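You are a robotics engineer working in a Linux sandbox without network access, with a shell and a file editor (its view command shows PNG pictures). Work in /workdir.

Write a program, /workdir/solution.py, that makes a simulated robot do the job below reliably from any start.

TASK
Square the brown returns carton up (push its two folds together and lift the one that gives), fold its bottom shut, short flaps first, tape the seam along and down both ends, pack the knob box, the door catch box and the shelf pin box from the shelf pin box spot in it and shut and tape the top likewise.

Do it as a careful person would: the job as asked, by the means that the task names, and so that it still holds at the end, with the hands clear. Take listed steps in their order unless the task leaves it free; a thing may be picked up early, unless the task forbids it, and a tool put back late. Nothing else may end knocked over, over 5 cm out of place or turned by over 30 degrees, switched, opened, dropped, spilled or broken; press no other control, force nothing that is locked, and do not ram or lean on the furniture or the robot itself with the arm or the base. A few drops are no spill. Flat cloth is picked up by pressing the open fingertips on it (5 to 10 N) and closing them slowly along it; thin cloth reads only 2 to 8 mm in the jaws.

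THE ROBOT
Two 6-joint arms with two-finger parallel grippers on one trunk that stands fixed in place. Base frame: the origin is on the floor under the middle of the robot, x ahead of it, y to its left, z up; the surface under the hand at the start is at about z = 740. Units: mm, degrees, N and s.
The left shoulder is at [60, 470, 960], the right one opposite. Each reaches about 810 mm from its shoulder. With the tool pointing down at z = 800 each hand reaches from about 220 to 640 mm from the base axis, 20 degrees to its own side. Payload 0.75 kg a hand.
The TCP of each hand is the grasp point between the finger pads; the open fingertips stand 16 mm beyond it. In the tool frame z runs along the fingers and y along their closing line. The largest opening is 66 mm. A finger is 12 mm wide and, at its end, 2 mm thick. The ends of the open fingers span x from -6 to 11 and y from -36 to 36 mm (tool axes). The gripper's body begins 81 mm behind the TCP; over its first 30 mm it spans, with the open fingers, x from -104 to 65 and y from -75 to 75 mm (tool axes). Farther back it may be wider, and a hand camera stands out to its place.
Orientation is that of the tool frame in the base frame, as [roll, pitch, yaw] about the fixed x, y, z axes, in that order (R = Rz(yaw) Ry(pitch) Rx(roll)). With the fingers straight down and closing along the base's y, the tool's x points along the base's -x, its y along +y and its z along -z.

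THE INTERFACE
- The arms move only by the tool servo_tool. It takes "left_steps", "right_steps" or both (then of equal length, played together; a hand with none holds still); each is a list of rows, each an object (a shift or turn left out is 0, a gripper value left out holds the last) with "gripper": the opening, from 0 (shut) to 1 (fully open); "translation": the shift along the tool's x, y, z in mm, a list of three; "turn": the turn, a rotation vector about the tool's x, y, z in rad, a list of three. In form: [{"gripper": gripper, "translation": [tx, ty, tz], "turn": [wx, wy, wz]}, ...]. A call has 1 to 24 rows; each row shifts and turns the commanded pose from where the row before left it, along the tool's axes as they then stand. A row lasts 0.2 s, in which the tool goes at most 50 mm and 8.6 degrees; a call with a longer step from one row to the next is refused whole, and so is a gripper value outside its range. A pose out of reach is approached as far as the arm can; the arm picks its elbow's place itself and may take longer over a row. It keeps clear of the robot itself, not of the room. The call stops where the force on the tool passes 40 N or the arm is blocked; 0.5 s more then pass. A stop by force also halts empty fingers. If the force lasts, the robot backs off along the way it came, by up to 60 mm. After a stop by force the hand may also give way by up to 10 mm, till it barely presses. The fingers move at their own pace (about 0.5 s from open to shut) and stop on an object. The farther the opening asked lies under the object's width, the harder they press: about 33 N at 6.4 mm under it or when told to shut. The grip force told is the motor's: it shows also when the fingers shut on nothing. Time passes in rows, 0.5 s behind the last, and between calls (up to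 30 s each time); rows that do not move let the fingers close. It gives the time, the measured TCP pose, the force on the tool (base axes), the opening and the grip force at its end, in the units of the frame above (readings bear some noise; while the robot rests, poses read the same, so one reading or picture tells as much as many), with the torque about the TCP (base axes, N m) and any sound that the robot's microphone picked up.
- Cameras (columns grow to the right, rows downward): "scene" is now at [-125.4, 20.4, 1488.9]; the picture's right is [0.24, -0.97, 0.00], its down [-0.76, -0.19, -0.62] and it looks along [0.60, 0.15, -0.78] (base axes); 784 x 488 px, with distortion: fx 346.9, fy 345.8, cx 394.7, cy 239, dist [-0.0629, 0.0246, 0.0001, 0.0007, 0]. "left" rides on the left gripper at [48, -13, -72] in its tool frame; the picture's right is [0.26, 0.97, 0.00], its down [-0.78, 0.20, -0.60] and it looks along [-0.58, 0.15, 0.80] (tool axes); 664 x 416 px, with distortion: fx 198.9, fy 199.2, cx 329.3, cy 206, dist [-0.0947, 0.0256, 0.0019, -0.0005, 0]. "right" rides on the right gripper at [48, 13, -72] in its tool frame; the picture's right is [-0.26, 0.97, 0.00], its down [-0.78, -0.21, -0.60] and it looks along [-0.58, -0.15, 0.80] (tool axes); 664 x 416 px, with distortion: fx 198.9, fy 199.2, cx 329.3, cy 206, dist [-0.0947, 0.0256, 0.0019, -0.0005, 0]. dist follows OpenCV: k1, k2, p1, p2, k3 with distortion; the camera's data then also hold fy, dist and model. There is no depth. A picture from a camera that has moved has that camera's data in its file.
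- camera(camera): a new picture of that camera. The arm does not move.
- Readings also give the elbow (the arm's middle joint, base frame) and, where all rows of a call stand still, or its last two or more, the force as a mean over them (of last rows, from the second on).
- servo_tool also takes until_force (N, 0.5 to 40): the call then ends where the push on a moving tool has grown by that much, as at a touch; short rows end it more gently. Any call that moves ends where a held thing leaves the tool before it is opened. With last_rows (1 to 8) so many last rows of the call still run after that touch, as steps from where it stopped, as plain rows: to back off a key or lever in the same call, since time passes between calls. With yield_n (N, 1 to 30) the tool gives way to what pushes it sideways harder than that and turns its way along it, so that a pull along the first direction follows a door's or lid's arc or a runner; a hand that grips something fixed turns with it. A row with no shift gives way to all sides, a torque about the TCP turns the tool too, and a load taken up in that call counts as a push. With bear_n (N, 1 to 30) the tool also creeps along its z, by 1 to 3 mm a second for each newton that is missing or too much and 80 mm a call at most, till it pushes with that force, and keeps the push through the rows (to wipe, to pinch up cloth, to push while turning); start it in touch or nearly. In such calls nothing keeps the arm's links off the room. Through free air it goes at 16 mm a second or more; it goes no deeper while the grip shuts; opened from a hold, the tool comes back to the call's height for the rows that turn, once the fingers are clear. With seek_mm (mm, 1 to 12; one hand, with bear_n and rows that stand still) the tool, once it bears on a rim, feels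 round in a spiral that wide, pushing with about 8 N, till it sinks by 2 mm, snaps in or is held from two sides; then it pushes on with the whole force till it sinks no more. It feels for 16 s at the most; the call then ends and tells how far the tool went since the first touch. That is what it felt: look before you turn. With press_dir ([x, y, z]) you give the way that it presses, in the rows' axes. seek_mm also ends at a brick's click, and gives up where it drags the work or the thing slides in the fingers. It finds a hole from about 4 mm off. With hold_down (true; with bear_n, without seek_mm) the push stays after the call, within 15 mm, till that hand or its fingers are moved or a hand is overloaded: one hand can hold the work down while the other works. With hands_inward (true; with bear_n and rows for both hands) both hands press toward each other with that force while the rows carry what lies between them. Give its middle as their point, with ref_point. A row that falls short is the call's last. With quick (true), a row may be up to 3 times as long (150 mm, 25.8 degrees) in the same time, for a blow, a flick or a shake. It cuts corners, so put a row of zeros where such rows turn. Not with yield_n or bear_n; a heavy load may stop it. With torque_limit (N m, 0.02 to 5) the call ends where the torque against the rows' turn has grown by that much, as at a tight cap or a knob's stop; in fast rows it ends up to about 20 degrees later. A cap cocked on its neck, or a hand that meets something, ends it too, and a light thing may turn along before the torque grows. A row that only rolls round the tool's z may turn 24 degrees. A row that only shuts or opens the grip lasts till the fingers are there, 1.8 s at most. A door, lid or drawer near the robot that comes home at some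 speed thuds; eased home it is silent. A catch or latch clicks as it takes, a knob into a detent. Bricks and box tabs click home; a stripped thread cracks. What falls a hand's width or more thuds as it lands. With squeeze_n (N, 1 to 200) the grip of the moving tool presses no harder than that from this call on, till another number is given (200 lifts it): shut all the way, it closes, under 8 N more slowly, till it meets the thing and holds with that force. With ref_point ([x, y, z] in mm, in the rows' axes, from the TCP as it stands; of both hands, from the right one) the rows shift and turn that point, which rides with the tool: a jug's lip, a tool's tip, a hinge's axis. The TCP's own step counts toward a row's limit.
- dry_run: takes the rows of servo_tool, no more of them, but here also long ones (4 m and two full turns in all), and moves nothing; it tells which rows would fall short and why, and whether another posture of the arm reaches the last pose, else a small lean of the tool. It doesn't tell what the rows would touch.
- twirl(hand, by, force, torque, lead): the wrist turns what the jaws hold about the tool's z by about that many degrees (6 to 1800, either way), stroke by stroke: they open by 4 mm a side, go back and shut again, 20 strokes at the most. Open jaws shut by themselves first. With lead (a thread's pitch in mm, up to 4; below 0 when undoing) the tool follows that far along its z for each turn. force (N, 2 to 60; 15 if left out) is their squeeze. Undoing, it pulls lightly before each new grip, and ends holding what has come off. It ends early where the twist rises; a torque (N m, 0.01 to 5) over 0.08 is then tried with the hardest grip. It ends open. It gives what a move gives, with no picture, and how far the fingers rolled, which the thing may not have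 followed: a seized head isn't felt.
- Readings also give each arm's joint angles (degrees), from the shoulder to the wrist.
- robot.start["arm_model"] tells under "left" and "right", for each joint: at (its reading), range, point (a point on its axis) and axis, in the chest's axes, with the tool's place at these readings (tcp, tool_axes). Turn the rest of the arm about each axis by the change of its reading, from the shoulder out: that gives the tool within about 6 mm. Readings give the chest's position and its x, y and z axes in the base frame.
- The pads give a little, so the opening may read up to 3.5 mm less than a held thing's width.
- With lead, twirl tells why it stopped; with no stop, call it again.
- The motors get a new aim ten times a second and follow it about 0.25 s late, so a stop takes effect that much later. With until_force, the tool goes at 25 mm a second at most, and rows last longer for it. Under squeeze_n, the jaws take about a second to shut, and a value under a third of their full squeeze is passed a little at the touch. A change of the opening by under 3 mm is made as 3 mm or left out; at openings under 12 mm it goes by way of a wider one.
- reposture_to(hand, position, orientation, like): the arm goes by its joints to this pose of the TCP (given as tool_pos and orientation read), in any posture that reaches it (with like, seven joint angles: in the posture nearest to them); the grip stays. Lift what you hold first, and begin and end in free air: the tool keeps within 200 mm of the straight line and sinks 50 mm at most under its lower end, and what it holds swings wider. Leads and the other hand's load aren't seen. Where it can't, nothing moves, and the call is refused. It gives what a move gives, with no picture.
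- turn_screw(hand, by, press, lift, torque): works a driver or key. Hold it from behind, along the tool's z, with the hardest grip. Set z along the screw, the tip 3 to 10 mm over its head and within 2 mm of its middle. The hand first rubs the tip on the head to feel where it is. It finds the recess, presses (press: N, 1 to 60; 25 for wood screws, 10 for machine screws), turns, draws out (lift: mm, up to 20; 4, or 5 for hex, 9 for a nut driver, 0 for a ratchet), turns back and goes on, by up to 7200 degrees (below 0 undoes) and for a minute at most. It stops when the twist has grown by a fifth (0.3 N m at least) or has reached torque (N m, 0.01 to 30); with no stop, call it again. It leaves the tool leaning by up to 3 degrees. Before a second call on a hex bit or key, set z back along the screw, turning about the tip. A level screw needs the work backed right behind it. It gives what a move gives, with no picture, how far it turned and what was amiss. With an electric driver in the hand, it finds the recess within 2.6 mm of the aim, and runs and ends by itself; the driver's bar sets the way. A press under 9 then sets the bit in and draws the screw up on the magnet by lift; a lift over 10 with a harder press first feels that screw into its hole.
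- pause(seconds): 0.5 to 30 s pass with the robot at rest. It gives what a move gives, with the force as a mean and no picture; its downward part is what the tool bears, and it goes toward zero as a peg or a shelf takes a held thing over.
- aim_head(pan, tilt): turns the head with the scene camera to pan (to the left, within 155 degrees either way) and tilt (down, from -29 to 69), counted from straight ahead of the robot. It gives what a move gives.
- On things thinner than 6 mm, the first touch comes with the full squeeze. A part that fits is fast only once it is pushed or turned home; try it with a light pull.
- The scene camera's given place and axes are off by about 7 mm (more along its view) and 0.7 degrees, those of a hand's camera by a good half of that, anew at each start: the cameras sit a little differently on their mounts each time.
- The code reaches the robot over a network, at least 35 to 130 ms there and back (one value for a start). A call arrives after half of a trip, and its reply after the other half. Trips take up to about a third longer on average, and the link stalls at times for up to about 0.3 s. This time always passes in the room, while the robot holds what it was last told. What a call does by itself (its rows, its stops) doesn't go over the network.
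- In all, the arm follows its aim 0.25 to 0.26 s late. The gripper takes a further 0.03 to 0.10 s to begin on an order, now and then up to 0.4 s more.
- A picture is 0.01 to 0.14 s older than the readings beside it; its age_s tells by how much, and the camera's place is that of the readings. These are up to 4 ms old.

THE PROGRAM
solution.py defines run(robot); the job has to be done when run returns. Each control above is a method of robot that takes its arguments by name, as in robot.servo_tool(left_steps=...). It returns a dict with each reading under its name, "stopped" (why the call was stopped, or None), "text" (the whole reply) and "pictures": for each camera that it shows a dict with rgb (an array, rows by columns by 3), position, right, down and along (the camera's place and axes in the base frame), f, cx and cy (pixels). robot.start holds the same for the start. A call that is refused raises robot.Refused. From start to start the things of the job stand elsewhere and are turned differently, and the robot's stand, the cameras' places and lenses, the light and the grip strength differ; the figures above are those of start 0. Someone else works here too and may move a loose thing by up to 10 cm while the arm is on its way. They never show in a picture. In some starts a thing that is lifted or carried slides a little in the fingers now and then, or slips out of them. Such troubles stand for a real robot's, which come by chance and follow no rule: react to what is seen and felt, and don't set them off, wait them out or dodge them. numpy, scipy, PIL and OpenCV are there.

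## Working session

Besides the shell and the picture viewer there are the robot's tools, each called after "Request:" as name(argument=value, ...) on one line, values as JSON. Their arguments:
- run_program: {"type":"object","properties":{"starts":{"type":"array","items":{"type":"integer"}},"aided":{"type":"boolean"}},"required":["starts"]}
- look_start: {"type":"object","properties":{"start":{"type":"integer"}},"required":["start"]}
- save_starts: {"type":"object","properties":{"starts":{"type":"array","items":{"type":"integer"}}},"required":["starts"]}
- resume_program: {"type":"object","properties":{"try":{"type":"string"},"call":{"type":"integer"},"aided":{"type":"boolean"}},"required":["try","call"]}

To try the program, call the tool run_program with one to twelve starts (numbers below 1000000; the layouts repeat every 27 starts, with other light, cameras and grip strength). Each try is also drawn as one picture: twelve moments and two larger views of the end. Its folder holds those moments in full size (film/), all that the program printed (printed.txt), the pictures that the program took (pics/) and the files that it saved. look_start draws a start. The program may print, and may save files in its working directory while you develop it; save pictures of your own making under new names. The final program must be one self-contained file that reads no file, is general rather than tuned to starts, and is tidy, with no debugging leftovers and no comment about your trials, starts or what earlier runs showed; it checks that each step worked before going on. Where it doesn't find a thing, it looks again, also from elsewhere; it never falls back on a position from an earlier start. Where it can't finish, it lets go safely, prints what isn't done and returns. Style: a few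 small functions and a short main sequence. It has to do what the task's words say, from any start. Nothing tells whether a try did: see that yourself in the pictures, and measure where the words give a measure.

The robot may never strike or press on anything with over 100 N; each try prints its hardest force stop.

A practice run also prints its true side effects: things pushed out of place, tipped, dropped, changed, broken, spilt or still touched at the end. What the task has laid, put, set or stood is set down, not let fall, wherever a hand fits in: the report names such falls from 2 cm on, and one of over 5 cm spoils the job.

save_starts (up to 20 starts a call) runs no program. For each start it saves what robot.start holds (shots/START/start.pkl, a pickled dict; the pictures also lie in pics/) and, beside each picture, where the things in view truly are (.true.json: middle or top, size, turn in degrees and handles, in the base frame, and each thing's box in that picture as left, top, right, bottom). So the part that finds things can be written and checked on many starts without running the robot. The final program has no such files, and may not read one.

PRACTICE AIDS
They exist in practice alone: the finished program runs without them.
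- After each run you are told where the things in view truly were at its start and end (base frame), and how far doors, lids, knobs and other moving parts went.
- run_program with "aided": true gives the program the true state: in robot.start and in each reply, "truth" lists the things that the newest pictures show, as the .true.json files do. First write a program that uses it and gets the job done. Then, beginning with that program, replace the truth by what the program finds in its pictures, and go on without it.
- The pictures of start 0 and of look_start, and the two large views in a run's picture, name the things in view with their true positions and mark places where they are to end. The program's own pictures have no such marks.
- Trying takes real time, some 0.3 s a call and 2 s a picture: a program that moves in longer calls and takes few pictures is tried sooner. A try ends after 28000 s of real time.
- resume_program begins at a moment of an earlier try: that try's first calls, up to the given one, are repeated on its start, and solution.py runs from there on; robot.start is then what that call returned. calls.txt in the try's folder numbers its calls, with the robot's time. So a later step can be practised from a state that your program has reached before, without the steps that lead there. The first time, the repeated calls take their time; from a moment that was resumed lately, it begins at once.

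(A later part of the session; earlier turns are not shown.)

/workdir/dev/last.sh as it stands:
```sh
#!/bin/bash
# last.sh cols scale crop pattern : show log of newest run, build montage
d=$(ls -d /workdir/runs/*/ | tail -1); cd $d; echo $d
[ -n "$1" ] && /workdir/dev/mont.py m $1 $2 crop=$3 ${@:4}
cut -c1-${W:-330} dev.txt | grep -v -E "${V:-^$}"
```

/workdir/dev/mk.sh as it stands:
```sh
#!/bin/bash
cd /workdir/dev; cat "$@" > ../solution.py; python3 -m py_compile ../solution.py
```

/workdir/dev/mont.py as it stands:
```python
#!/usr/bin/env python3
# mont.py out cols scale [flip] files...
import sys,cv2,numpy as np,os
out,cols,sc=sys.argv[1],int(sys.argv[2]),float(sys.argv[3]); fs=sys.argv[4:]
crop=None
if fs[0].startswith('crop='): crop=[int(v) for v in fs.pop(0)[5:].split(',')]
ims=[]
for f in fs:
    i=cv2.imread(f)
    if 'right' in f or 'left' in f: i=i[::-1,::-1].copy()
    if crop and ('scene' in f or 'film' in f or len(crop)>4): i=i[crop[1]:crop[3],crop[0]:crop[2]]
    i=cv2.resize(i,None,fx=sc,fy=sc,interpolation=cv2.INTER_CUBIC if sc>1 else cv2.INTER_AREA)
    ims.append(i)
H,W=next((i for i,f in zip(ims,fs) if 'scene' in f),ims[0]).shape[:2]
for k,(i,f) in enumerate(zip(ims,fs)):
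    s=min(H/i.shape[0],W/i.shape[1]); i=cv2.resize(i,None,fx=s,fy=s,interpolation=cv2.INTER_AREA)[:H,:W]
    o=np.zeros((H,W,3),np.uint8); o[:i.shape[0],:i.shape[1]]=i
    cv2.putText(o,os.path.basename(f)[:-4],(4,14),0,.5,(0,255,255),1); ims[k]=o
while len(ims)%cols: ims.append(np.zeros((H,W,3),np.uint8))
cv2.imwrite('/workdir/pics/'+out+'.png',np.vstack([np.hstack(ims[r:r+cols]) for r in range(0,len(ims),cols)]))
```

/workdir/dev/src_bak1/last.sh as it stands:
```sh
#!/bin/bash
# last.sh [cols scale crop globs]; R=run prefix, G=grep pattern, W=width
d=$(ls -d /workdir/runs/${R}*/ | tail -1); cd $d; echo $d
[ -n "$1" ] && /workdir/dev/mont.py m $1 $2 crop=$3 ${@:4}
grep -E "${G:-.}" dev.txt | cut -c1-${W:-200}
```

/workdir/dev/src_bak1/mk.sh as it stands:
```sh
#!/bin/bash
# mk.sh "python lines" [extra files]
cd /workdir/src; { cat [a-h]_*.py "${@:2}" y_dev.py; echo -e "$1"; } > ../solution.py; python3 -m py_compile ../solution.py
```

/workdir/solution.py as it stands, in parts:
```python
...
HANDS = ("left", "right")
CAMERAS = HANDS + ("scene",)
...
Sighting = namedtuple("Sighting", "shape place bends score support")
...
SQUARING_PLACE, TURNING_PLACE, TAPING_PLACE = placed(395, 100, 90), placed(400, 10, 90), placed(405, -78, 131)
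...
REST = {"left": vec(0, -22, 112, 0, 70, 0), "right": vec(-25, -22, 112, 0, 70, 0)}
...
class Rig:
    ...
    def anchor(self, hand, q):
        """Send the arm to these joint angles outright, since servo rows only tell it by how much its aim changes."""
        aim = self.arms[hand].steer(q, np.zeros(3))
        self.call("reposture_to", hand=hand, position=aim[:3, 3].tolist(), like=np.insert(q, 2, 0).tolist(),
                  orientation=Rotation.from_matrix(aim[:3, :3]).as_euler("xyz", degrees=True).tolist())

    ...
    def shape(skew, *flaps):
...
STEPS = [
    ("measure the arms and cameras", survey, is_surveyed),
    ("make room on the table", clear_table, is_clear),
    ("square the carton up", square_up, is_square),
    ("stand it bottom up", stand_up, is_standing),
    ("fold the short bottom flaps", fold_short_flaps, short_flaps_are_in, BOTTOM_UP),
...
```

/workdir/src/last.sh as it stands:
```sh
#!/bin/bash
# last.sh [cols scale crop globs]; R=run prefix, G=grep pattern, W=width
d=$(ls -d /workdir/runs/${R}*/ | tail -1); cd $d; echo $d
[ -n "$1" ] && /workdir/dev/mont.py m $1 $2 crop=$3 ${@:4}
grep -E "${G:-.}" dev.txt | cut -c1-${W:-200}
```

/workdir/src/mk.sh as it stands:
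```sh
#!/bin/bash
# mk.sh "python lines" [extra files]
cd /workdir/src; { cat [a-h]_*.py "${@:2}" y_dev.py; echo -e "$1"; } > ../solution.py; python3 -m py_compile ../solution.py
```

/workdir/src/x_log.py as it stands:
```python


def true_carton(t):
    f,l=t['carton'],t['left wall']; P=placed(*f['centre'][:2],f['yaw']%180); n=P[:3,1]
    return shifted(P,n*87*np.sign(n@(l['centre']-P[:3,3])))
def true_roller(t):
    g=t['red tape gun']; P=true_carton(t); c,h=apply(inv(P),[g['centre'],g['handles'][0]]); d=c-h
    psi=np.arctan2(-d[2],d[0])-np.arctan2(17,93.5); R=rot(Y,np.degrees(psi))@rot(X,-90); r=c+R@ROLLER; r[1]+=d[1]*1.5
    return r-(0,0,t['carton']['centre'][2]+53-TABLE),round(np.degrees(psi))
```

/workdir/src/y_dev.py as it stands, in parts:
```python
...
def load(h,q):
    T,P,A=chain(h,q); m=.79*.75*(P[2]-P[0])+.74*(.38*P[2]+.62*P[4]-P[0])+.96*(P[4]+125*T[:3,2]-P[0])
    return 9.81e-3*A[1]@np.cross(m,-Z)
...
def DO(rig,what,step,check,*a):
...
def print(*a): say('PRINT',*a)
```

Request:
run_program(starts=[25,0,12], aided=true)

```text
start 25: the program crashed; ended at 0 s after 0 calls; force stops 0; side effects: none; picture: runs/048_start25/film.png
truly, at the start (base frame, mm): knob box middle [308.0, 162.0, 759.0], turned 34.0 degrees; brown returns carton inside top [365.0, -105.0, 828.0], turned -90.0 degrees; door catch box middle [406.0, 102.0, 755.0], turned 98.0 degrees; shelf pin box middle [520.0, 120.0, 757.0], turned -81.0 degrees; brown returns carton back wall middle [410.0, -275.0, 752.0], turned to 178.0 degrees (shut 90.0, open 0.0); brown returns carton back bottom flap middle [316.0, -275.0, 752.0], turned to 0.0 degrees (shut 90.0, open 0.0); brown returns carton back top flap middle [504.0, -275.0, 752.0], turned to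 0.0 degrees (shut 90.0, open 0.0); brown returns carton left wall middle [410.0, -70.0, 749.0], turned to 2.0 degrees (shut 90.0, open 0.0); brown returns carton front bottom flap middle [316.0, -105.0, 742.0], turned to 0.0 degrees (shut 90.0, open 0.0); brown returns carton front top flap middle [504.0, -105.0, 742.0], turned to 0.0 degrees (shut 90.0, open 0.0); brown returns carton left bottom flap middle [320.0, -70.0, 749.0], turned to 0.0 degrees (shut 90.0, open 0.0); brown returns carton left top flap middle [500.0, -70.0, 749.0], turned to 0.0 degrees (shut 90.0, open 0.0); red tape gun middle [420.0, -550.0, 769.0], turned 10.0 degrees; carton leaflet middle [780.0, -190.0, 873.0], turned -90.0 degrees
truly, at the end (base frame, mm): knob box middle [308.0, 162.0, 759.0], turned 34.0 degrees; brown returns carton inside top [365.0, -105.0, 828.0], turned -90.0 degrees; door catch box middle [406.0, 102.0, 755.0], turned 98.0 degrees; shelf pin box middle [520.0, 120.0, 757.0], turned -81.0 degrees; brown returns carton back wall middle [410.0, -275.0, 752.0], turned to 178.0 degrees (shut 90.0, open 0.0); brown returns carton back bottom flap middle [316.0, -275.0, 752.0], turned to 0.0 degrees (shut 90.0, open 0.0); brown returns carton back top flap middle [504.0, -275.0, 752.0], turned to 0.0 degrees (shut 90.0, open 0.0); brown returns carton left wall middle [410.0, -70.0, 749.0], turned to 2.0 degrees (shut 90.0, open 0.0); brown returns carton front bottom flap middle [316.0, -105.0, 742.0], turned to 0.0 degrees (shut 90.0, open 0.0); brown returns carton front top flap middle [504.0, -105.0, 742.0], turned to 0.0 degrees (shut 90.0, open 0.0); brown returns carton left bottom flap middle [320.0, -70.0, 749.0], turned to 0.0 degrees (shut 90.0, open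 0.0); brown returns carton left top flap middle [500.0, -70.0, 749.0], turned to 0.0 degrees (shut 90.0, open 0.0); red tape gun middle [420.0, -550.0, 769.0], turned 10.0 degrees; carton leaflet middle [780.0, -190.0, 873.0], turned -90.0 degrees
truly, parts that move: brown returns carton back wall turns from 90 (shut) to 0 (open) degrees: 178 at the start, 178 to 178 on the way, 178 at the end; brown returns carton back bottom flap turns from 90 (shut) to 0 (open) degrees: 0 at the start, 0 to 0 on the way, 0 at the end; brown returns carton back top flap turns from 90 (shut) to 0 (open) degrees: 0 at the start, 0 to 0 on the way, 0 at the end; brown returns carton left wall turns from 90 (shut) to 0 (open) degrees: 2 at the start, 2 to 2 on the way, 2 at the end; brown returns carton front bottom flap turns from 90 (shut) to 0 (open) degrees: 0 at the start, 0 to 0 on the way, 0 at the end; brown returns carton front top flap turns from 90 (shut) to 0 (open) degrees: 0 at the start, 0 to 0 on the way, 0 at the end; brown returns carton left bottom flap turns from 90 (shut) to 0 (open) degrees: 0 at the start, 0 to 0 on the way, 0 at the end; brown returns carton left top flap turns from 90 (shut) to 0 (open) degrees: 0 at the start, 0 to 0 on the way, 0 at the end
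Traceback (most recent call last):
  File "solution.py", line 1237, in run
    rig.step=name; say(f'== {name} at call {rig.n} cpu {time.process_time():.0f}')
                   ~~~^^^^^^^^^^^^^^^^^^^^^^^^^^^^^^^^^^^^^^^^^^^^^^^^^^^^^^^^^^^^
  File "solution.py", line 1180, in say
    with open('dev.txt','a') as f: print(*a,file=f)
                                   ~~~~~^^^^^^^^^^^
TypeError: print() got an unexpected keyword argument 'file'

During handling of the above exception, another exception occurred:

Traceback (most recent call last):
  File "solution.py", line 1243, in run
    say('EXC',repr(sys.exc_info()[1]),[(x.name,x.lineno) for x in traceback.extract_tb(sys.exc_info()[2])]); rig.step='exc'; rig.look()
    ~~~^^^^^^^^^^^^^^^^^^^^^^^^^^^^^^^^^^^^^^^^^^^^^^^^^^^^^^^^^^^^^^^^^^^^^^^^^^^^^^^^^^^^^^^^^^^^^^^^^^^^
  File "solution.py", line 1180, in say
    with open('dev.txt','a') as f: print(*a,file=f)
                                   ~~~~~^^^^^^^^^^^
TypeError: print() got an unexpected keyword argument 'file'

start 0: the program crashed; ended at 0 s after 0 calls; force stops 0; side effects: none; picture: runs/048_start0/film.png
truly, at the start (base frame, mm): knob box middle [285.0, 78.0, 759.0], turned -85.0 degrees; brown returns carton inside top [429.0, -131.0, 828.0], turned -107.0 degrees; door catch box middle [401.0, 92.0, 755.0], turned -66.0 degrees; shelf pin box middle [527.0, 109.0, 757.0], turned -57.0 degrees; brown returns carton back bottom flap middle [333.0, -280.0, 752.0], turned to 0.0 degrees (shut 90.0, open 0.0); brown returns carton front bottom flap middle [382.0, -117.0, 742.0], turned to 0.0 degrees (shut 90.0, open 0.0); brown returns carton left bottom flap middle [396.0, -84.0, 749.0], turned to 0.0 degrees (shut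 90.0, open 0.0); brown returns carton back wall middle [423.0, -306.0, 752.0], turned to 178.0 degrees (shut 90.0, open 0.0); brown returns carton left wall middle [482.0, -110.0, 749.0], turned to 2.0 degrees (shut 90.0, open 0.0); brown returns carton back top flap middle [513.0, -333.0, 752.0], turned to 0.0 degrees (shut 90.0, open 0.0); brown returns carton front top flap middle [562.0, -170.0, 742.0], turned to 0.0 degrees (shut 90.0, open 0.0); brown returns carton left top flap middle [568.0, -136.0, 749.0], turned to 0.0 degrees (shut 90.0, open 0.0); red tape gun middle [428.0, -511.0, 769.0], turned -14.0 degrees; carton leaflet middle [779.0, -221.0, 873.0], turned -90.0 degrees
truly, at the end (base frame, mm): knob box middle [285.0, 78.0, 759.0], turned -85.0 degrees; brown returns carton inside top [429.0, -131.0, 828.0], turned -107.0 degrees; door catch box middle [401.0, 92.0, 755.0], turned -66.0 degrees; shelf pin box middle [527.0, 109.0, 757.0], turned -57.0 degrees; brown returns carton back bottom flap middle [333.0, -280.0, 752.0], turned to 0.0 degrees (shut 90.0, open 0.0); brown returns carton front bottom flap middle [382.0, -117.0, 742.0], turned to 0.0 degrees (shut 90.0, open 0.0); brown returns carton left bottom flap middle [396.0, -84.0, 749.0], turned to 0.0 degrees (shut 90.0, open 0.0); brown returns carton back wall middle [423.0, -306.0, 752.0], turned to 178.0 degrees (shut 90.0, open 0.0); brown returns carton left wall middle [482.0, -110.0, 749.0], turned to 2.0 degrees (shut 90.0, open 0.0); brown returns carton back top flap middle [513.0, -333.0, 752.0], turned to 0.0 degrees (shut 90.0, open 0.0); brown returns carton front top flap middle [562.0, -170.0, 742.0], turned to 0.0 degrees (shut 90.0, open 0.0); brown returns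 carton left top flap middle [568.0, -136.0, 749.0], turned to 0.0 degrees (shut 90.0, open 0.0); red tape gun middle [428.0, -511.0, 769.0], turned -14.0 degrees; carton leaflet middle [779.0, -221.0, 873.0], turned -90.0 degrees
truly, parts that move: brown returns carton back bottom flap turns from 90 (shut) to 0 (open) degrees: 0 at the start, 0 to 0 on the way, 0 at the end; brown returns carton front bottom flap turns from 90 (shut) to 0 (open) degrees: 0 at the start, 0 to 0 on the way, 0 at the end; brown returns carton left bottom flap turns from 90 (shut) to 0 (open) degrees: 0 at the start, 0 to 0 on the way, 0 at the end; brown returns carton back wall turns from 90 (shut) to 0 (open) degrees: 178 at the start, 178 to 178 on the way, 178 at the end; brown returns carton left wall turns from 90 (shut) to 0 (open) degrees: 2 at the start, 2 to 2 on the way, 2 at the end; brown returns carton back top flap turns from 90 (shut) to 0 (open) degrees: 0 at the start, 0 to 0 on the way, 0 at the end; brown returns carton front top flap turns from 90 (shut) to 0 (open) degrees: 0 at the start, 0 to 0 on the way, 0 at the end; brown returns carton left top flap turns from 90 (shut) to 0 (open) degrees: 0 at the start, 0 to 0 on the way, 0 at the end
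Traceback (most recent call last):
  File "solution.py", line 1237, in run
    rig.step=name; say(f'== {name} at call {rig.n} cpu {time.process_time():.0f}')
                   ~~~^^^^^^^^^^^^^^^^^^^^^^^^^^^^^^^^^^^^^^^^^^^^^^^^^^^^^^^^^^^^
  File "solution.py", line 1180, in say
    with open('dev.txt','a') as f: print(*a,file=f)
                                   ~~~~~^^^^^^^^^^^
TypeError: print() got an unexpected keyword argument 'file'

During handling of the above exception, another exception occurred:

Traceback (most recent call last):
  File "solution.py", line 1243, in run
    say('EXC',repr(sys.exc_info()[1]),[(x.name,x.lineno) for x in traceback.extract_tb(sys.exc_info()[2])]); rig.step='exc'; rig.look()
    ~~~^^^^^^^^^^^^^^^^^^^^^^^^^^^^^^^^^^^^^^^^^^^^^^^^^^^^^^^^^^^^^^^^^^^^^^^^^^^^^^^^^^^^^^^^^^^^^^^^^^^^
  File "solution.py", line 1180, in say
    with open('dev.txt','a') as f: print(*a,file=f)
                                   ~~~~~^^^^^^^^^^^
TypeError: print() got an unexpected keyword argument 'file'

start 12: the program crashed; ended at 0 s after 0 calls; force stops 0; side effects: none; picture: runs/048_start12/film.png
truly, at the start (base frame, mm): knob box middle [369.0, 119.0, 759.0], turned -108.0 degrees; brown returns carton inside top [465.0, -126.0, 828.0], turned -91.0 degrees; door catch box middle [542.0, 178.0, 755.0], turned 82.0 degrees; shelf pin box middle [648.0, 104.0, 757.0], turned -84.0 degrees; brown returns carton back bottom flap middle [412.0, -295.0, 752.0], turned to 0.0 degrees (shut 90.0, open 0.0); brown returns carton front bottom flap middle [416.0, -125.0, 742.0], turned to 0.0 degrees (shut 90.0, open 0.0); brown returns carton right bottom flap middle [416.0, -330.0, 745.0], turned to -0.0 degrees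 (shut 90.0, open 0.0); brown returns carton left bottom flap middle [420.0, -90.0, 749.0], turned to 0.0 degrees (shut 90.0, open 0.0); brown returns carton back wall middle [506.0, -297.0, 752.0], turned to 178.0 degrees (shut 90.0, open 0.0); brown returns carton left wall middle [510.0, -92.0, 749.0], turned to 2.0 degrees (shut 90.0, open 0.0); brown returns carton back top flap middle [600.0, -299.0, 752.0], turned to 0.0 degrees (shut 90.0, open 0.0); brown returns carton front top flap middle [603.0, -129.0, 742.0], turned to 0.0 degrees (shut 90.0, open 0.0); brown returns carton left top flap middle [600.0, -94.0, 749.0], turned to 0.0 degrees (shut 90.0, open 0.0); red tape gun middle [512.0, -497.0, 769.0], turned 29.0 degrees
truly, at the end (base frame, mm): knob box middle [369.0, 119.0, 759.0], turned -108.0 degrees; brown returns carton inside top [465.0, -126.0, 828.0], turned -91.0 degrees; door catch box middle [542.0, 178.0, 755.0], turned 82.0 degrees; shelf pin box middle [648.0, 104.0, 757.0], turned -84.0 degrees; brown returns carton back bottom flap middle [412.0, -295.0, 752.0], turned to 0.0 degrees (shut 90.0, open 0.0); brown returns carton front bottom flap middle [416.0, -125.0, 742.0], turned to 0.0 degrees (shut 90.0, open 0.0); brown returns carton right bottom flap middle [416.0, -330.0, 745.0], turned to -0.0 degrees (shut 90.0, open 0.0); brown returns carton left bottom flap middle [420.0, -90.0, 749.0], turned to 0.0 degrees (shut 90.0, open 0.0); brown returns carton back wall middle [506.0, -297.0, 752.0], turned to 178.0 degrees (shut 90.0, open 0.0); brown returns carton left wall middle [510.0, -92.0, 749.0], turned to 2.0 degrees (shut 90.0, open 0.0); brown returns carton back top flap middle [600.0, -299.0, 752.0], turned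 to 0.0 degrees (shut 90.0, open 0.0); brown returns carton front top flap middle [603.0, -129.0, 742.0], turned to 0.0 degrees (shut 90.0, open 0.0); brown returns carton left top flap middle [600.0, -94.0, 749.0], turned to 0.0 degrees (shut 90.0, open 0.0); red tape gun middle [512.0, -497.0, 769.0], turned 29.0 degrees
truly, parts that move: brown returns carton back bottom flap turns from 90 (shut) to 0 (open) degrees: 0 at the start, 0 to 0 on the way, 0 at the end; brown returns carton front bottom flap turns from 90 (shut) to 0 (open) degrees: 0 at the start, 0 to 0 on the way, 0 at the end; brown returns carton right bottom flap turns from 90 (shut) to 0 (open) degrees: -0 at the start, -0 to -0 on the way, -0 at the end; brown returns carton left bottom flap turns from 90 (shut) to 0 (open) degrees: 0 at the start, 0 to 0 on the way, 0 at the end; brown returns carton back wall turns from 90 (shut) to 0 (open) degrees: 178 at the start, 178 to 178 on the way, 178 at the end; brown returns carton left wall turns from 90 (shut) to 0 (open) degrees: 2 at the start, 2 to 2 on the way, 2 at the end; brown returns carton back top flap turns from 90 (shut) to 0 (open) degrees: 0 at the start, 0 to 0 on the way, 0 at the end; brown returns carton front top flap turns from 90 (shut) to 0 (open) degrees: 0 at the start, 0 to 0 on the way, 0 at the end
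Traceback (most recent call last):
  File "solution.py", line 1237, in run
    rig.step=name; say(f'== {name} at call {rig.n} cpu {time.process_time():.0f}')
                   ~~~^^^^^^^^^^^^^^^^^^^^^^^^^^^^^^^^^^^^^^^^^^^^^^^^^^^^^^^^^^^^
  File "solution.py", line 1180, in say
    with open('dev.txt','a') as f: print(*a,file=f)
                                   ~~~~~^^^^^^^^^^^
TypeError: print() got an unexpected keyword argument 'file'

During handling of the above exception, another exception occurred:

Traceback (most recent call last):
  File "solution.py", line 1243, in run
    say('EXC',repr(sys.exc_info()[1]),[(x.name,x.lineno) for x in traceback.extract_tb(sys.exc_info()[2])]); rig.step='exc'; rig.look()
    ~~~^^^^^^^^^^^^^^^^^^^^^^^^^^^^^^^^^^^^^^^^^^^^^^^^^^^^^^^^^^^^^^^^^^^^^^^^^^^^^^^^^^^^^^^^^^^^^^^^^^^^
  File "solution.py", line 1180, in say
    with open('dev.txt','a') as f: print(*a,file=f)
                                   ~~~~~^^^^^^^^^^^
TypeError: print() got an unexpected keyword argument 'file'
```

```bash
cd /workdir/src; sed -i "s/as f: print(\*a,file=f)/as f: f.write(' '.join(map(str,a))+'\\\\n')/" y_dev.py; cat > smoke.py <<'E'
#!/usr/bin/env python3
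# runs every step and check on a fake robot, to catch plain Python errors
import sys,os,pickle,glob,traceback,builtins
os.makedirs('/tmp/dry',exist_ok=True); os.chdir('/tmp/dry')
for f in glob.glob('*'): os.remove(f)
exec(compile(open('/workdir/solution.py').read(),'/workdir/solution.py','exec'))
class Fake:
    class Refused(Exception): pass
    start=pickle.load(open('/workdir/shots/25/start.pkl','rb'))
    def __getattr__(s,name):
        def f(**k):
            r=dict(s.start,stopped=None,left_grip_width=50,right_grip_width=22)
            for h in HANDS: r[h+'_joint angles']=np.insert(rig.arms[h].q,2,0)
            if k.get('camera') in HANDS:
                h=k['camera']; T=rig.arms[h].wanted@rig.mounts[h]
                r['pictures']={h:dict(s.start['pictures'][h],position=T[:3,3],right=T[:3,0],down=T[:3,1],along=T[:3,2])}
            return r
        return f
key='_fit' if '_fit' in globals() else 'fit'; F=globals()[key]
def quick(pic,shape,guess,slack,bends=(),tries=0):
    b=np.array([np.mean(x) for x in bends]); shape(*b[:,None])
    return Sighting(shape,TURNING_PLACE if tries==12000 and 'tap' not in what and 'fold the long' not in what else TAPING_PLACE if tries==12000 else guess,b,1,1)
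globals()[key]=quick
matches=lambda pics:0
fit_errors=lambda *a:({c:(np.zeros(6),np.eye(4)) for c in CAMERAS},1)
rig=globals().get('DevRig',Rig)(Fake()); rig.step='x'; getattr(rig,'begin',int)()
for what,step,check,*a in STEPS+[('rec',recover,recover,h) for h in HANDS]:
    for f in step,check:
        try: f(rig,*a)
        except Trouble as e: builtins.print(f.__name__,'trouble',e); [rig.anchor(h,REST[h]) for h in HANDS]
if 'DO' in globals(): DO(rig,*STEPS[0]); pickle.dumps(rig.pics); pickle.dumps(rig.log); pickle.dumps({k:v for k,v in rig.__dict__.items() if k not in('robot','carton','arms','put_down')})
builtins.print('smoke ok')
E
chmod +x smoke.py; ./mk.sh "FILM={'roll':24}; LAX=('is_taped','is_packed','short_flaps_are_in','is_splayed')" x_log.py; ./smoke.py; tail -3 /tmp/dry/dev.txt; python3 -m pyflakes --version
```

```text
pack trouble the left hand cannot reach [567. 111. 920.]
smoke ok
#520 t0 survey.anchor r p[342 -601 1073] e[0 0 0] a0 F[0 0 0] g22 q[-25 -22 112 0 70 0] L3.3
    !! 520  {'arm_model': {'left': {'at': [60.56, 17.46, 0.0, 67.47, -0.01, 95.86, 60.48], 'range': [[-175.0, 175.0], [-104.0, 70.0], [0.0, 0.0], [2.0, 178.0], [-175.0, 175.0], [-105.0, 126.0], [-175.0, 175.0]], 
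CHECK x True
python3.13: No module named pyflakes
```

Request:
run_program(starts=[25,0,12], aided=true)

```text
start 25: the program ran to its end; ended at 1127 s after 404 calls; force stops 0; side effects: none; picture: runs/049_start25/film.png
truly, at the start (base frame, mm): knob box middle [308.0, 162.0, 759.0], turned 34.0 degrees; brown returns carton inside top [365.0, -105.0, 828.0], turned -90.0 degrees; door catch box middle [406.0, 102.0, 755.0], turned 98.0 degrees; shelf pin box middle [520.0, 120.0, 757.0], turned -81.0 degrees; brown returns carton back wall middle [410.0, -275.0, 752.0], turned to 178.0 degrees (shut 90.0, open 0.0); brown returns carton back bottom flap middle [316.0, -275.0, 752.0], turned to 0.0 degrees (shut 90.0, open 0.0); brown returns carton back top flap middle [504.0, -275.0, 752.0], turned to 0.0 degrees (shut 90.0, open 0.0); brown returns carton left wall middle [410.0, -70.0, 749.0], turned to 2.0 degrees (shut 90.0, open 0.0); brown returns carton front bottom flap middle [316.0, -105.0, 742.0], turned to 0.0 degrees (shut 90.0, open 0.0); brown returns carton front top flap middle [504.0, -105.0, 742.0], turned to 0.0 degrees (shut 90.0, open 0.0); brown returns carton left bottom flap middle [320.0, -70.0, 749.0], turned to 0.0 degrees (shut 90.0, open 0.0); brown returns carton left top flap middle [500.0, -70.0, 749.0], turned to 0.0 degrees (shut 90.0, open 0.0); red tape gun middle [420.0, -550.0, 769.0], turned 10.0 degrees; carton leaflet middle [780.0, -190.0, 873.0], turned -90.0 degrees
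truly, at the end (base frame, mm): brown returns carton middle [533.0, 9.0, 916.0], turned -46.0 degrees; knob box middle [543.0, 25.0, 793.0], turned -43.0 degrees; door catch box middle [552.0, 21.0, 759.0], turned 134.0 degrees; shelf pin box middle [522.0, -16.0, 769.0], turned -43.0 degrees; red tape gun middle [420.0, -547.0, 769.0], turned 11.0 degrees
truly, parts that move: brown returns carton back wall turns from 90 (shut) to 0 (open) degrees: 178 at the start, 45 to 178 on the way, 90.7 at the end; brown returns carton back bottom flap turns from 90 (shut) to 0 (open) degrees: 0 at the start, 0 to 90.3 on the way, 90 at the end; brown returns carton back top flap turns from 90 (shut) to 0 (open) degrees: 0 at the start, -58.8 to 2.9 on the way, -0.6 at the end; brown returns carton left wall turns from 90 (shut) to 0 (open) degrees: 2 at the start, 2 to 135 on the way, 89.3 at the end; brown returns carton front bottom flap turns from 90 (shut) to 0 (open) degrees: 0 at the start, 0 to 90.3 on the way, 90 at the end; brown returns carton front top flap turns from 90 (shut) to 0 (open) degrees: 0 at the start, -60.3 to 4.9 on the way, -13.5 at the end; brown returns carton left bottom flap turns from 90 (shut) to 0 (open) degrees: 0 at the start, 0 to 138.7 on the way, 89.7 at the end; brown returns carton left top flap turns from 90 (shut) to 0 (open) degrees: 0 at the start, 0 to 114.7 on the way, 67.6 at the end

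start 0: the program ran to its end; ended at 333 s after 172 calls; force stops 1, the hardest at 40 N; side effects: none; picture: runs/049_start0/film.png
truly, at the start (base frame, mm): knob box middle [285.0, 78.0, 759.0], turned -85.0 degrees; brown returns carton inside top [429.0, -131.0, 828.0], turned -107.0 degrees; door catch box middle [401.0, 92.0, 755.0], turned -66.0 degrees; shelf pin box middle [527.0, 109.0, 757.0], turned -57.0 degrees; brown returns carton back bottom flap middle [333.0, -280.0, 752.0], turned to 0.0 degrees (shut 90.0, open 0.0); brown returns carton front bottom flap middle [382.0, -117.0, 742.0], turned to 0.0 degrees (shut 90.0, open 0.0); brown returns carton left bottom flap middle [396.0, -84.0, 749.0], turned to 0.0 degrees (shut 90.0, open 0.0); brown returns carton back wall middle [423.0, -306.0, 752.0], turned to 178.0 degrees (shut 90.0, open 0.0); brown returns carton left wall middle [482.0, -110.0, 749.0], turned to 2.0 degrees (shut 90.0, open 0.0); brown returns carton back top flap middle [513.0, -333.0, 752.0], turned to 0.0 degrees (shut 90.0, open 0.0); brown returns carton front top flap middle [562.0, -170.0, 742.0], turned to 0.0 degrees (shut 90.0, open 0.0); brown returns carton left top flap middle [568.0, -136.0, 749.0], turned to 0.0 degrees (shut 90.0, open 0.0); red tape gun middle [428.0, -511.0, 769.0], turned -14.0 degrees; carton leaflet middle [779.0, -221.0, 873.0], turned -90.0 degrees
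truly, at the end (base frame, mm): brown returns carton middle [396.0, 119.0, 742.0], turned -91.0 degrees; knob box middle [382.0, 357.0, 759.0], turned -90.0 degrees; brown returns carton inside top [351.0, 120.0, 828.0], turned -91.0 degrees; door catch box middle [550.0, 359.0, 755.0], turned -89.0 degrees; shelf pin box middle [461.0, 358.0, 757.0], turned -89.0 degrees; red tape gun middle [428.0, -511.0, 769.0], turned -14.0 degrees; brown returns carton left wall middle [397.0, 162.0, 779.0], turned to 23.5 degrees (shut 90.0, open 0.0); brown returns carton left bottom flap middle [307.0, 164.0, 779.0], turned to 0.2 degrees (shut 90.0, open 0.0); brown returns carton left top flap middle [487.0, 161.0, 779.0], turned to 0.2 degrees (shut 90.0, open 0.0)
truly, parts that move: brown returns carton back bottom flap turns from 90 (shut) to 0 (open) degrees: 0 at the start, 0 to 0 on the way, 0 at the end; brown returns carton front bottom flap turns from 90 (shut) to 0 (open) degrees: 0 at the start, 0 to 0.4 on the way, 0.4 at the end; brown returns carton left bottom flap turns from 90 (shut) to 0 (open) degrees: 0 at the start, 0 to 0.2 on the way, 0.2 at the end; brown returns carton back wall turns from 90 (shut) to 0 (open) degrees: 178 at the start, 87 to 178 on the way, 156.5 at the end; brown returns carton left wall turns from 90 (shut) to 0 (open) degrees: 2 at the start, 2 to 93 on the way, 23.5 at the end; brown returns carton back top flap turns from 90 (shut) to 0 (open) degrees: 0 at the start, 0 to 0 on the way, 0 at the end; brown returns carton front top flap turns from 90 (shut) to 0 (open) degrees: 0 at the start, 0 to 0.8 on the way, 0.8 at the end; brown returns carton left top flap turns from 90 (shut) to 0 (open) degrees: 0 at the start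, 0 to 0.2 on the way, 0.2 at the end

start 12: the program ran to its end; ended at 1689 s after 607 calls; force stops 0; side effects: none; picture: runs/049_start12/film.png
truly, at the start (base frame, mm): knob box middle [369.0, 119.0, 759.0], turned -108.0 degrees; brown returns carton inside top [465.0, -126.0, 828.0], turned -91.0 degrees; door catch box middle [542.0, 178.0, 755.0], turned 82.0 degrees; shelf pin box middle [648.0, 104.0, 757.0], turned -84.0 degrees; brown returns carton back bottom flap middle [412.0, -295.0, 752.0], turned to 0.0 degrees (shut 90.0, open 0.0); brown returns carton front bottom flap middle [416.0, -125.0, 742.0], turned to 0.0 degrees (shut 90.0, open 0.0); brown returns carton right bottom flap middle [416.0, -330.0, 745.0], turned to -0.0 degrees (shut 90.0, open 0.0); brown returns carton left bottom flap middle [420.0, -90.0, 749.0], turned to 0.0 degrees (shut 90.0, open 0.0); brown returns carton back wall middle [506.0, -297.0, 752.0], turned to 178.0 degrees (shut 90.0, open 0.0); brown returns carton left wall middle [510.0, -92.0, 749.0], turned to 2.0 degrees (shut 90.0, open 0.0); brown returns carton back top flap middle [600.0, -299.0, 752.0], turned to 0.0 degrees (shut 90.0, open 0.0); brown returns carton front top flap middle [603.0, -129.0, 742.0], turned to 0.0 degrees (shut 90.0, open 0.0); brown returns carton left top flap middle [600.0, -94.0, 749.0], turned to 0.0 degrees (shut 90.0, open 0.0); red tape gun middle [512.0, -497.0, 769.0], turned 29.0 degrees
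truly, at the end (base frame, mm): brown returns carton middle [463.0, 29.0, 915.0], turned -86.0 degrees; knob box middle [373.0, 360.0, 759.0], turned -90.0 degrees; door catch box middle [547.0, 357.0, 755.0], turned 91.0 degrees; shelf pin box middle [455.0, 359.0, 757.0], turned -90.0 degrees; red tape gun middle [517.0, -504.0, 769.0], turned 31.0 degrees; brown returns carton left top flap middle [365.0, 141.0, 828.0], turned to -0.0 degrees (shut 90.0, open 0.0); brown returns carton left wall middle [454.0, 148.0, 828.0], turned to 88.1 degrees (shut 90.0, open 0.0)
truly, parts that move: brown returns carton back bottom flap turns from 90 (shut) to 0 (open) degrees: 0 at the start, 0 to 90.3 on the way, 90.2 at the end; brown returns carton front bottom flap turns from 90 (shut) to 0 (open) degrees: 0 at the start, 0 to 90.3 on the way, 90.2 at the end; brown returns carton right bottom flap turns from 90 (shut) to 0 (open) degrees: -0 at the start, -0 to 147.6 on the way, 89.9 at the end; brown returns carton left bottom flap turns from 90 (shut) to 0 (open) degrees: 0 at the start, 0 to 143.4 on the way, 89.9 at the end; brown returns carton back wall turns from 90 (shut) to 0 (open) degrees: 178 at the start, 45 to 178 on the way, 91.9 at the end; brown returns carton left wall turns from 90 (shut) to 0 (open) degrees: 2 at the start, 2 to 135 on the way, 88.1 at the end; brown returns carton back top flap turns from 90 (shut) to 0 (open) degrees: 0 at the start, -2.5 to 9.6 on the way, 1.1 at the end; brown returns carton front top flap turns from 90 (shut) to 0 (open) degrees: 0 at the start, -0.8 to 17.5 on the way, 5.2 at the end
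```

```bash
cd /workdir/src; for s in 25 0 12; do R=049_start$s G='^==|TROUBLE|CHECK.*False|EXC|tint|!! [0-9]+ [a-zA-Z]' W=170 ./last.sh; done
```

```text
/workdir/runs/049_start25/
== survey at call 0 cpu 0
== clear at call 31 cpu 18
== square at call 102 cpu 68
== stand at call 144 cpu 97
== short1 at call 156 cpu 120
CHECK short1 False
== long1 at call 166 cpu 139
== tape1 at call 186 cpu 170
TROUBLE 229 the left hand cannot reach [455. -13. 987.] ['tape_seam', 'go', 'leg', 'nearest_posture']
   tint [26 36 43 -1 -3 -3 -2 -1 -2 -1 -2 -1  2  3]
   tint [81 81]
CHECK tape1 False
== flip at call 246 cpu 198
== splay at call 275 cpu 252
== pack1 at call 285 cpu 273
== pack2 at call 305 cpu 293
== pack3 at call 325 cpu 313
== short2 at call 353 cpu 344
== long2 at call 363 cpu 366
    !! 379 stopped in row 15 (left hand): the arm was blocked; the commanded pose is now the measured one {}
TROUBLE 379 stopped in row 15 (left hand): the arm was blocked; the commanded pose is now the measured one ['fold_long_flaps', 'bend_flaps', 'go', 'play', 'play']
CHECK long2 False
TROUBLE 394 the carton is not to be seen ['fold_long_flaps', 'slide', 'find_carton', 'search']
TROUBLE in check the carton is not to be seen
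CHECK long2 False
EXC Abort('fold the long top flaps') [('run', 1240), ('DO', 1259), ('attempt', 1147), ('st', 1252)]
/workdir/runs/049_start0/
== survey at call 0 cpu 0
== clear at call 31 cpu 19
TROUBLE 37 the knob box has been moved ['clear_table', 'pick_box', 'confirm_box', 'confirm']
CHECK clear False
== square at call 104 cpu 69
CHECK square False
    !! 161 stopped in row 3 (left hand): the force on the tool passed its limit at 40 N (the readings are from after the stop); the commanded pose is now the mea {}
TROUBLE 161 stopped in row 3 (left hand): the force on the tool passed its limit at 40 N (the readings are from after the stop); the commanded pose is now the measured on
CHECK square False
EXC Abort('square the carton up') [('run', 1240), ('DO', 1259), ('attempt', 1147), ('st', 1252)]
/workdir/runs/049_start12/
== survey at call 0 cpu 0
== clear at call 31 cpu 18
== square at call 102 cpu 68
== stand at call 148 cpu 98
== short1 at call 160 cpu 120
== long1 at call 170 cpu 140
== tape1 at call 190 cpu 171
   tint [18 25 32 39 40 48 52 54 60 60 64 64 62 65]
   tint [82 84]
== flip at call 270 cpu 200
== splay at call 299 cpu 254
TROUBLE 339 the carton does not stay where it is put ['splay_flaps', 'slide']
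CHECK splay False
== pack1 at call 342 cpu 313
TROUBLE 382 the carton does not stay where it is put ['pack', 'slide']
CHECK pack1 False
== pack2 at call 387 cpu 367
TROUBLE 427 the carton does not stay where it is put ['pack', 'slide']
CHECK pack2 False
== pack3 at call 432 cpu 418
TROUBLE 472 the carton does not stay where it is put ['pack', 'slide']
== short2 at call 477 cpu 469
TROUBLE 517 the carton does not stay where it is put ['fold_short_flaps', 'slide']
CHECK short2 False
== long2 at call 520 cpu 526
TROUBLE 560 the carton does not stay where it is put ['fold_long_flaps', 'slide']
CHECK long2 False
TROUBLE 603 the carton does not stay where it is put ['fold_long_flaps', 'slide']
CHECK long2 False
EXC Abort('fold the long top flaps') [('run', 1240), ('DO', 1259), ('attempt', 1147), ('st', 1252)]
```

```bash
cd /workdir/runs; ls -l --time-style=full-iso 049*/ck_survey.pkl 049*/log.pkl | awk '{print $7,$9}'; cat > /workdir/src/seg.sh <<'E'
#!/bin/bash
# seg.sh run from to [grep] : log between two call numbers
awk -v a=$2 -v b=$3 '/^#/{n=substr($1,2)+0} /^   T /{n=$2+0} n>=a&&n<=b' /workdir/runs/$1/dev.txt | grep -E "${4:-.}" | sed -E 's/ t[0-9]+ / /; s/[a-z_]+\.([a-z_]+) /\1 /; s/ +/ /g; s/\[ /[/g' | if [ -z "$Q" ]; then sed -E 's/ q\[.*\]//'; else cat; fi | cut -c1-${W:-170}
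E
chmod +x /workdir/src/seg.sh; /workdir/src/seg.sh 049_start0 32 38;  /workdir/src/seg.sh 049_start0 111 162
```

```text
19:30:57.717697531 049_start0/ck_survey.pkl
19:39:13.255244607 049_start0/log.pkl
19:30:57.692166776 049_start12/ck_survey.pkl
20:10:37.928267170 049_start12/log.pkl
19:30:57.707049934 049_start25/ck_survey.pkl
20:00:01.044240307 049_start25/log.pkl
 T 32 car[472,-144,742]-107/0
 fit find_box [280 78 740] -85.3 [] d32/85 s240 q1.41
 fit find_box [398 90 740] -66.7 [] d30/67 s217 q1.32
 fit find_box [524 107 740] -57.9 [] d29/58 s183 q1.35
#35 hover l p[280 78 851] e[0 -1 1] a0 F[-4 6 0] g65.9 L7.4
#36 pick_box l p[278 80 824] e[-2 0 -2] a1 F[1 -1 4] g65.9 L7.5
 fit confirm [274 90 740] -85.1 [] d13/0 s523 q0.72
 fit confirm [270 136 740] -84.7 [] d59/1 s1462 q2.24
TROUBLE 37 the knob box has been moved ['clear_table', 'pick_box', 'confirm_box', 'confirm']
PRINT make room on the table: the knob box has been moved
#38 nudge l p[277 81 877] e[-1 2 -8] a1 F[0 1 -6] g65.9 L7.3
#111 drag l p[355 192 767] e[0 -4 5] a1 F[6 -8 5] g0.0 L6.9
#111 drag r p[401 -135 772] e[7 -4 3] a1 F[-5 -11 15] g0.0 L8.3
#112 rest l p[371 471 1078] e[0 1 6] a1 F[2 0 -4] g0.0 L3.2
#112 rest r p[343 -600 1074] e[1 1 1] a0 F[7 -2 2] g0.0 L3.4
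 T 113 car[403,100,742]-90/0
 fit fit_sleeve [399 97 740] 89.7 [1] d121/0 s1037 q1.37
 fit fit_sleeve [395 96 740] 89.3 [4] d121/1 s1019 q1.31
#114 hover l p[400 242 830] e[-2 1 -3] a0 F[1 1 4] g0.0 L6.7
#114 hover r p[398 -219 829] e[-2 -3 -4] a1 F[-3 -1 2] g0.0 L6.9
 T 115 th2 bb=-0 fb=0 lb=0 bt=0 ft=0 lt=0
 fit confirm [399 96 740] 89.7 [1] d0/0 s1021 q1.36
 fit confirm [401 96 740] 89.4 [1] d1/0 s1024 q1.36
#116 come_down l p[398 241 756] e[-4 1 -1] a1 F[-10 8 13] g0.0 L7.1
#116 come_down r p[397 -217 759] e[-3 -1 -4] a1 F[-2 -2 4] g0.0 L7.3
#117 open_sleeve l p[405 229 755] e[3 4 -1] a1 F[-6 8 8] g0.0 L7.2
#117 open_sleeve r p[402 -202 762] e[2 -1 -1] a0 F[-7 -4 3] g0.0 L7.5
#118 stay l p[405 226 756] e[3 0 -1] a0 F[-6 12 7] g0.0 L7.3
#118 stay r p[401 -199 762] e[1 1 -1] a0 F[-5 -10 3] g0.0 L7.5
#119 open_sleeve l p[405 224 756] e[3 -2 -1] a1 F[1 8 4] g0.0 L7.3
#119 open_sleeve r p[401 -199 790] e[1 -1 -3] a0 F[-1 -10 -5] g0.0 L7.4
#120 stay l p[405 225 756] e[3 -2 -1] a1 F[-2 12 4] g0.0 L7.3
#120 stay r p[401 -199 792] e[1 -1 -1] a0 F[0 -12 -6] g0.0 L7.4
 T 121 car[404,97,751]-90/4 bb=0
 fit has_buckled [401 95 740] 88.4 [6] d4/2 s1057 q1.30
#122 stay l p[405 225 756] e[3 -2 -1] a0 F[-1 16 4] g0.0 L7.3
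#122 stay r p[401 -198 792] e[1 0 -1] a1 F[0 -15 -4] g0.0 L7.4
 fit has_buckled [401 96 739] 88.5 [6] d5/2 s1054 q1.29
#124 stay l p[405 224 756] e[3 -2 -1] a0 F[-2 18 6] g0.0 L7.3
#124 stay r p[402 -198 793] e[2 0 0] a0 F[2 -20 -3] g0.0 L7.4
 fit has_buckled [400 97 739] 88.9 [6] d5/2 s1057 q1.30
#126 stay l p[405 225 756] e[3 -2 -1] a1 F[-1 22 6] g0.0 L7.3
#126 stay r p[402 -198 793] e[2 0 0] a1 F[6 -19 -3] g0.0 L7.4
 fit has_buckled [400 98 740] 89.3 [6] d4/1 s1043 q1.29
#128 stay l p[405 225 756] e[3 -2 -1] a1 F[2 25 7] g0.0 L7.3
#128 stay r p[403 -198 794] e[3 0 1] a0 F[3 -24 -4] g0.0 L7.4
 T 129 car[404,97,751]-90/5
 fit has_buckled [399 98 741] 89.2 [6] d3/2 s1059 q1.30
#130 stay l p[406 224 756] e[3 -2 0] a1 F[0 29 5] g0.0 L7.3
#130 stay r p[402 -198 794] e[2 0 1] a1 F[6 -27 -1] g0.0 L7.4
 fit has_buckled [401 97 740] 89.0 [6] d4/1 s1022 q1.26
#132 stay l p[406 224 756] e[3 -2 0] a1 F[-1 31 6] g0.0 L7.3
#132 stay r p[403 -198 795] e[3 1 2] a1 F[2 -31 -1] g0.0 L7.4
 T 133 car[405,97,752]-90/5
 fit has_buckled [400 98 739] 89.5 [7] d5/1 s1040 q1.28
#134 open_sleeve l p[406 222 755] e[4 1 -1] a1 F[-7 14 3] g0.0 L7.3
#134 open_sleeve r p[401 -197 815] e[1 0 -1] a0 F[-2 -12 -6] g0.0 L7.3
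#135 open_sleeve l p[407 218 756] e[5 3 0] a1 F[-4 13 6] g0.0 L7.3
#135 open_sleeve r p[402 -196 840] e[2 -5 -3] a1 F[-1 -12 -6] g0.0 L7.2
#136 open_sleeve l p[406 200 760] e[4 -1 4] a1 F[-3 8 9] g0.0 L7.4
#136 open_sleeve r p[401 -178 878] e[1 1 0] a0 F[-1 -6 -4] g0.0 L7.2
#137 open_sleeve l p[404 181 756] e[2 -2 1] a1 F[-6 6 3] g0.0 L7.6
#137 open_sleeve r p[401 -161 906] e[1 1 1] a0 F[-2 -4 -4] g0.0 L7.3
#138 open_sleeve l p[405 161 754] e[3 -1 0] a0 F[-5 8 6] g0.0 L7.8
#138 open_sleeve r p[401 -141 924] e[1 1 2] a0 F[-8 -8 0] g0.0 L7.4
#139 open_sleeve l p[403 137 754] e[2 -2 1] a1 F[-6 6 3] g0.0 L8.0
#139 open_sleeve r p[400 -121 926] e[0 0 -2] a0 F[-8 -7 0] g0.0 L7.7
#140 lead r p[399 -122 917] e[-2 0 -10] a2 F[-6 -5 0] g0.0 L7.8
#141 nudge l p[401 165 769] e[-1 0 -5] a0 F[6 -2 -8] g0.0 L7.6
#142 nudge l p[402 314 893] e[0 0 0] a0 F[0 -1 -6] g0.0 L5.9
#143 lead r p[400 -95 914] e[0 -3 -11] a2 F[-9 -7 -1] g0.0 L8.2
#144 lead r p[401 -67 909] e[0 -3 -8] a1 F[-8 -8 -1] g0.0 L8.6
#145 lead r p[402 -38 900] e[1 -1 -5] a1 F[-7 -9 -1] g0.0 L9.0
#146 lead r p[401 -13 884] e[0 0 -3] a0 F[-8 -9 1] g0.0 L9.4
#147 lead r p[401 11 860] e[0 -1 -2] a0 F[-9 -9 1] g0.0 L9.8
#149 lead r p[403 -24 894] e[2 0 -3] a0 F[8 10 -3] g0.0 L9.2
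#150 lead r p[402 -49 910] e[1 1 -2] a1 F[8 9 -2] g0.0 L8.8
#151 lead r p[400 -75 929] e[-1 1 0] a1 F[8 8 -2] g0.0 L8.3
#152 lead r p[401 -106 934] e[0 0 -1] a1 F[9 8 -1] g0.0 L7.9
#153 lead r p[401 -137 935] e[1 0 0] a0 F[10 8 0] g0.0 L7.5
#154 lead r p[401 -176 965] e[1 1 0] a0 F[8 6 -1] g0.0 L6.9
#155 rest l p[373 469 1078] e[1 -1 5] a1 F[6 0 4] g0.0 L3.3
#155 rest r p[340 -600 1076] e[-2 1 3] a1 F[7 -3 3] g0.0 L3.3
 T 156 car[396,116,742]-91/0 kno[382,357,759]-90/0 th24
 fit fit_sleeve [347 119 740] 89.2 [1] d162/1 s544 q0.78
 fit fit_sleeve [389 118 740] 88.8 [24] d144/1 s1422 q1.55
CHECK square False
 fit fit_sleeve [347 119 740] 89.3 [1] d162/1 s540 q0.78
 fit fit_sleeve [389 118 740] 88.3 [24] d144/2 s1434 q1.56
#158 hover l p[394 262 897] e[-1 0 -3] a0 F[1 1 5] g0.0 L6.0
#158 hover r p[383 -177 901] e[1 1 0] a0 F[-7 -5 1] g0.0 L6.8
 T 159 bb=0 fb=0 rb=0 bt=0 ft=1
 fit confirm [389 119 740] 88.2 [24] d0/0 s1409 q1.53
 fit confirm [389 119 740] 88.3 [24] d0/0 s1408 q1.53
#160 come_down l p[392 261 755] e[-3 -1 -1] a1 F[-13 8 17] g0.0 L6.8
#160 come_down r p[381 -177 832] e[-1 1 -2] a0 F[3 1 4] g0.0 L7.1
#161 open_sleeve l p[397 256 755] e[2 9 -1] a1 F[0 -1 1] g0.0 L6.9
#161 open_sleeve r p[385 -166 827] e[2 -2 0] a0 F[4 4 -2] g0.0 L7.3
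 !! 161 stopped in row 3 (left hand): the force on the tool passed its limit at 40 N (the readings are from after the stop); the commanded pose is now the mea {}
TROUBLE 161 stopped in row 3 (left hand): the force on the tool passed its limit at 40 N (the readings are from after the stop); the commanded pose is now the measured on
PRINT square the carton up: stopped in row 3 (left hand): the force on the tool passed its limit at 40 N (the readings are from after the stop); the commanded pose is now
#162 nudge l p[395 256 813] e[-2 0 -2] a1 F[0 0 -6] g0.0 L6.6
```

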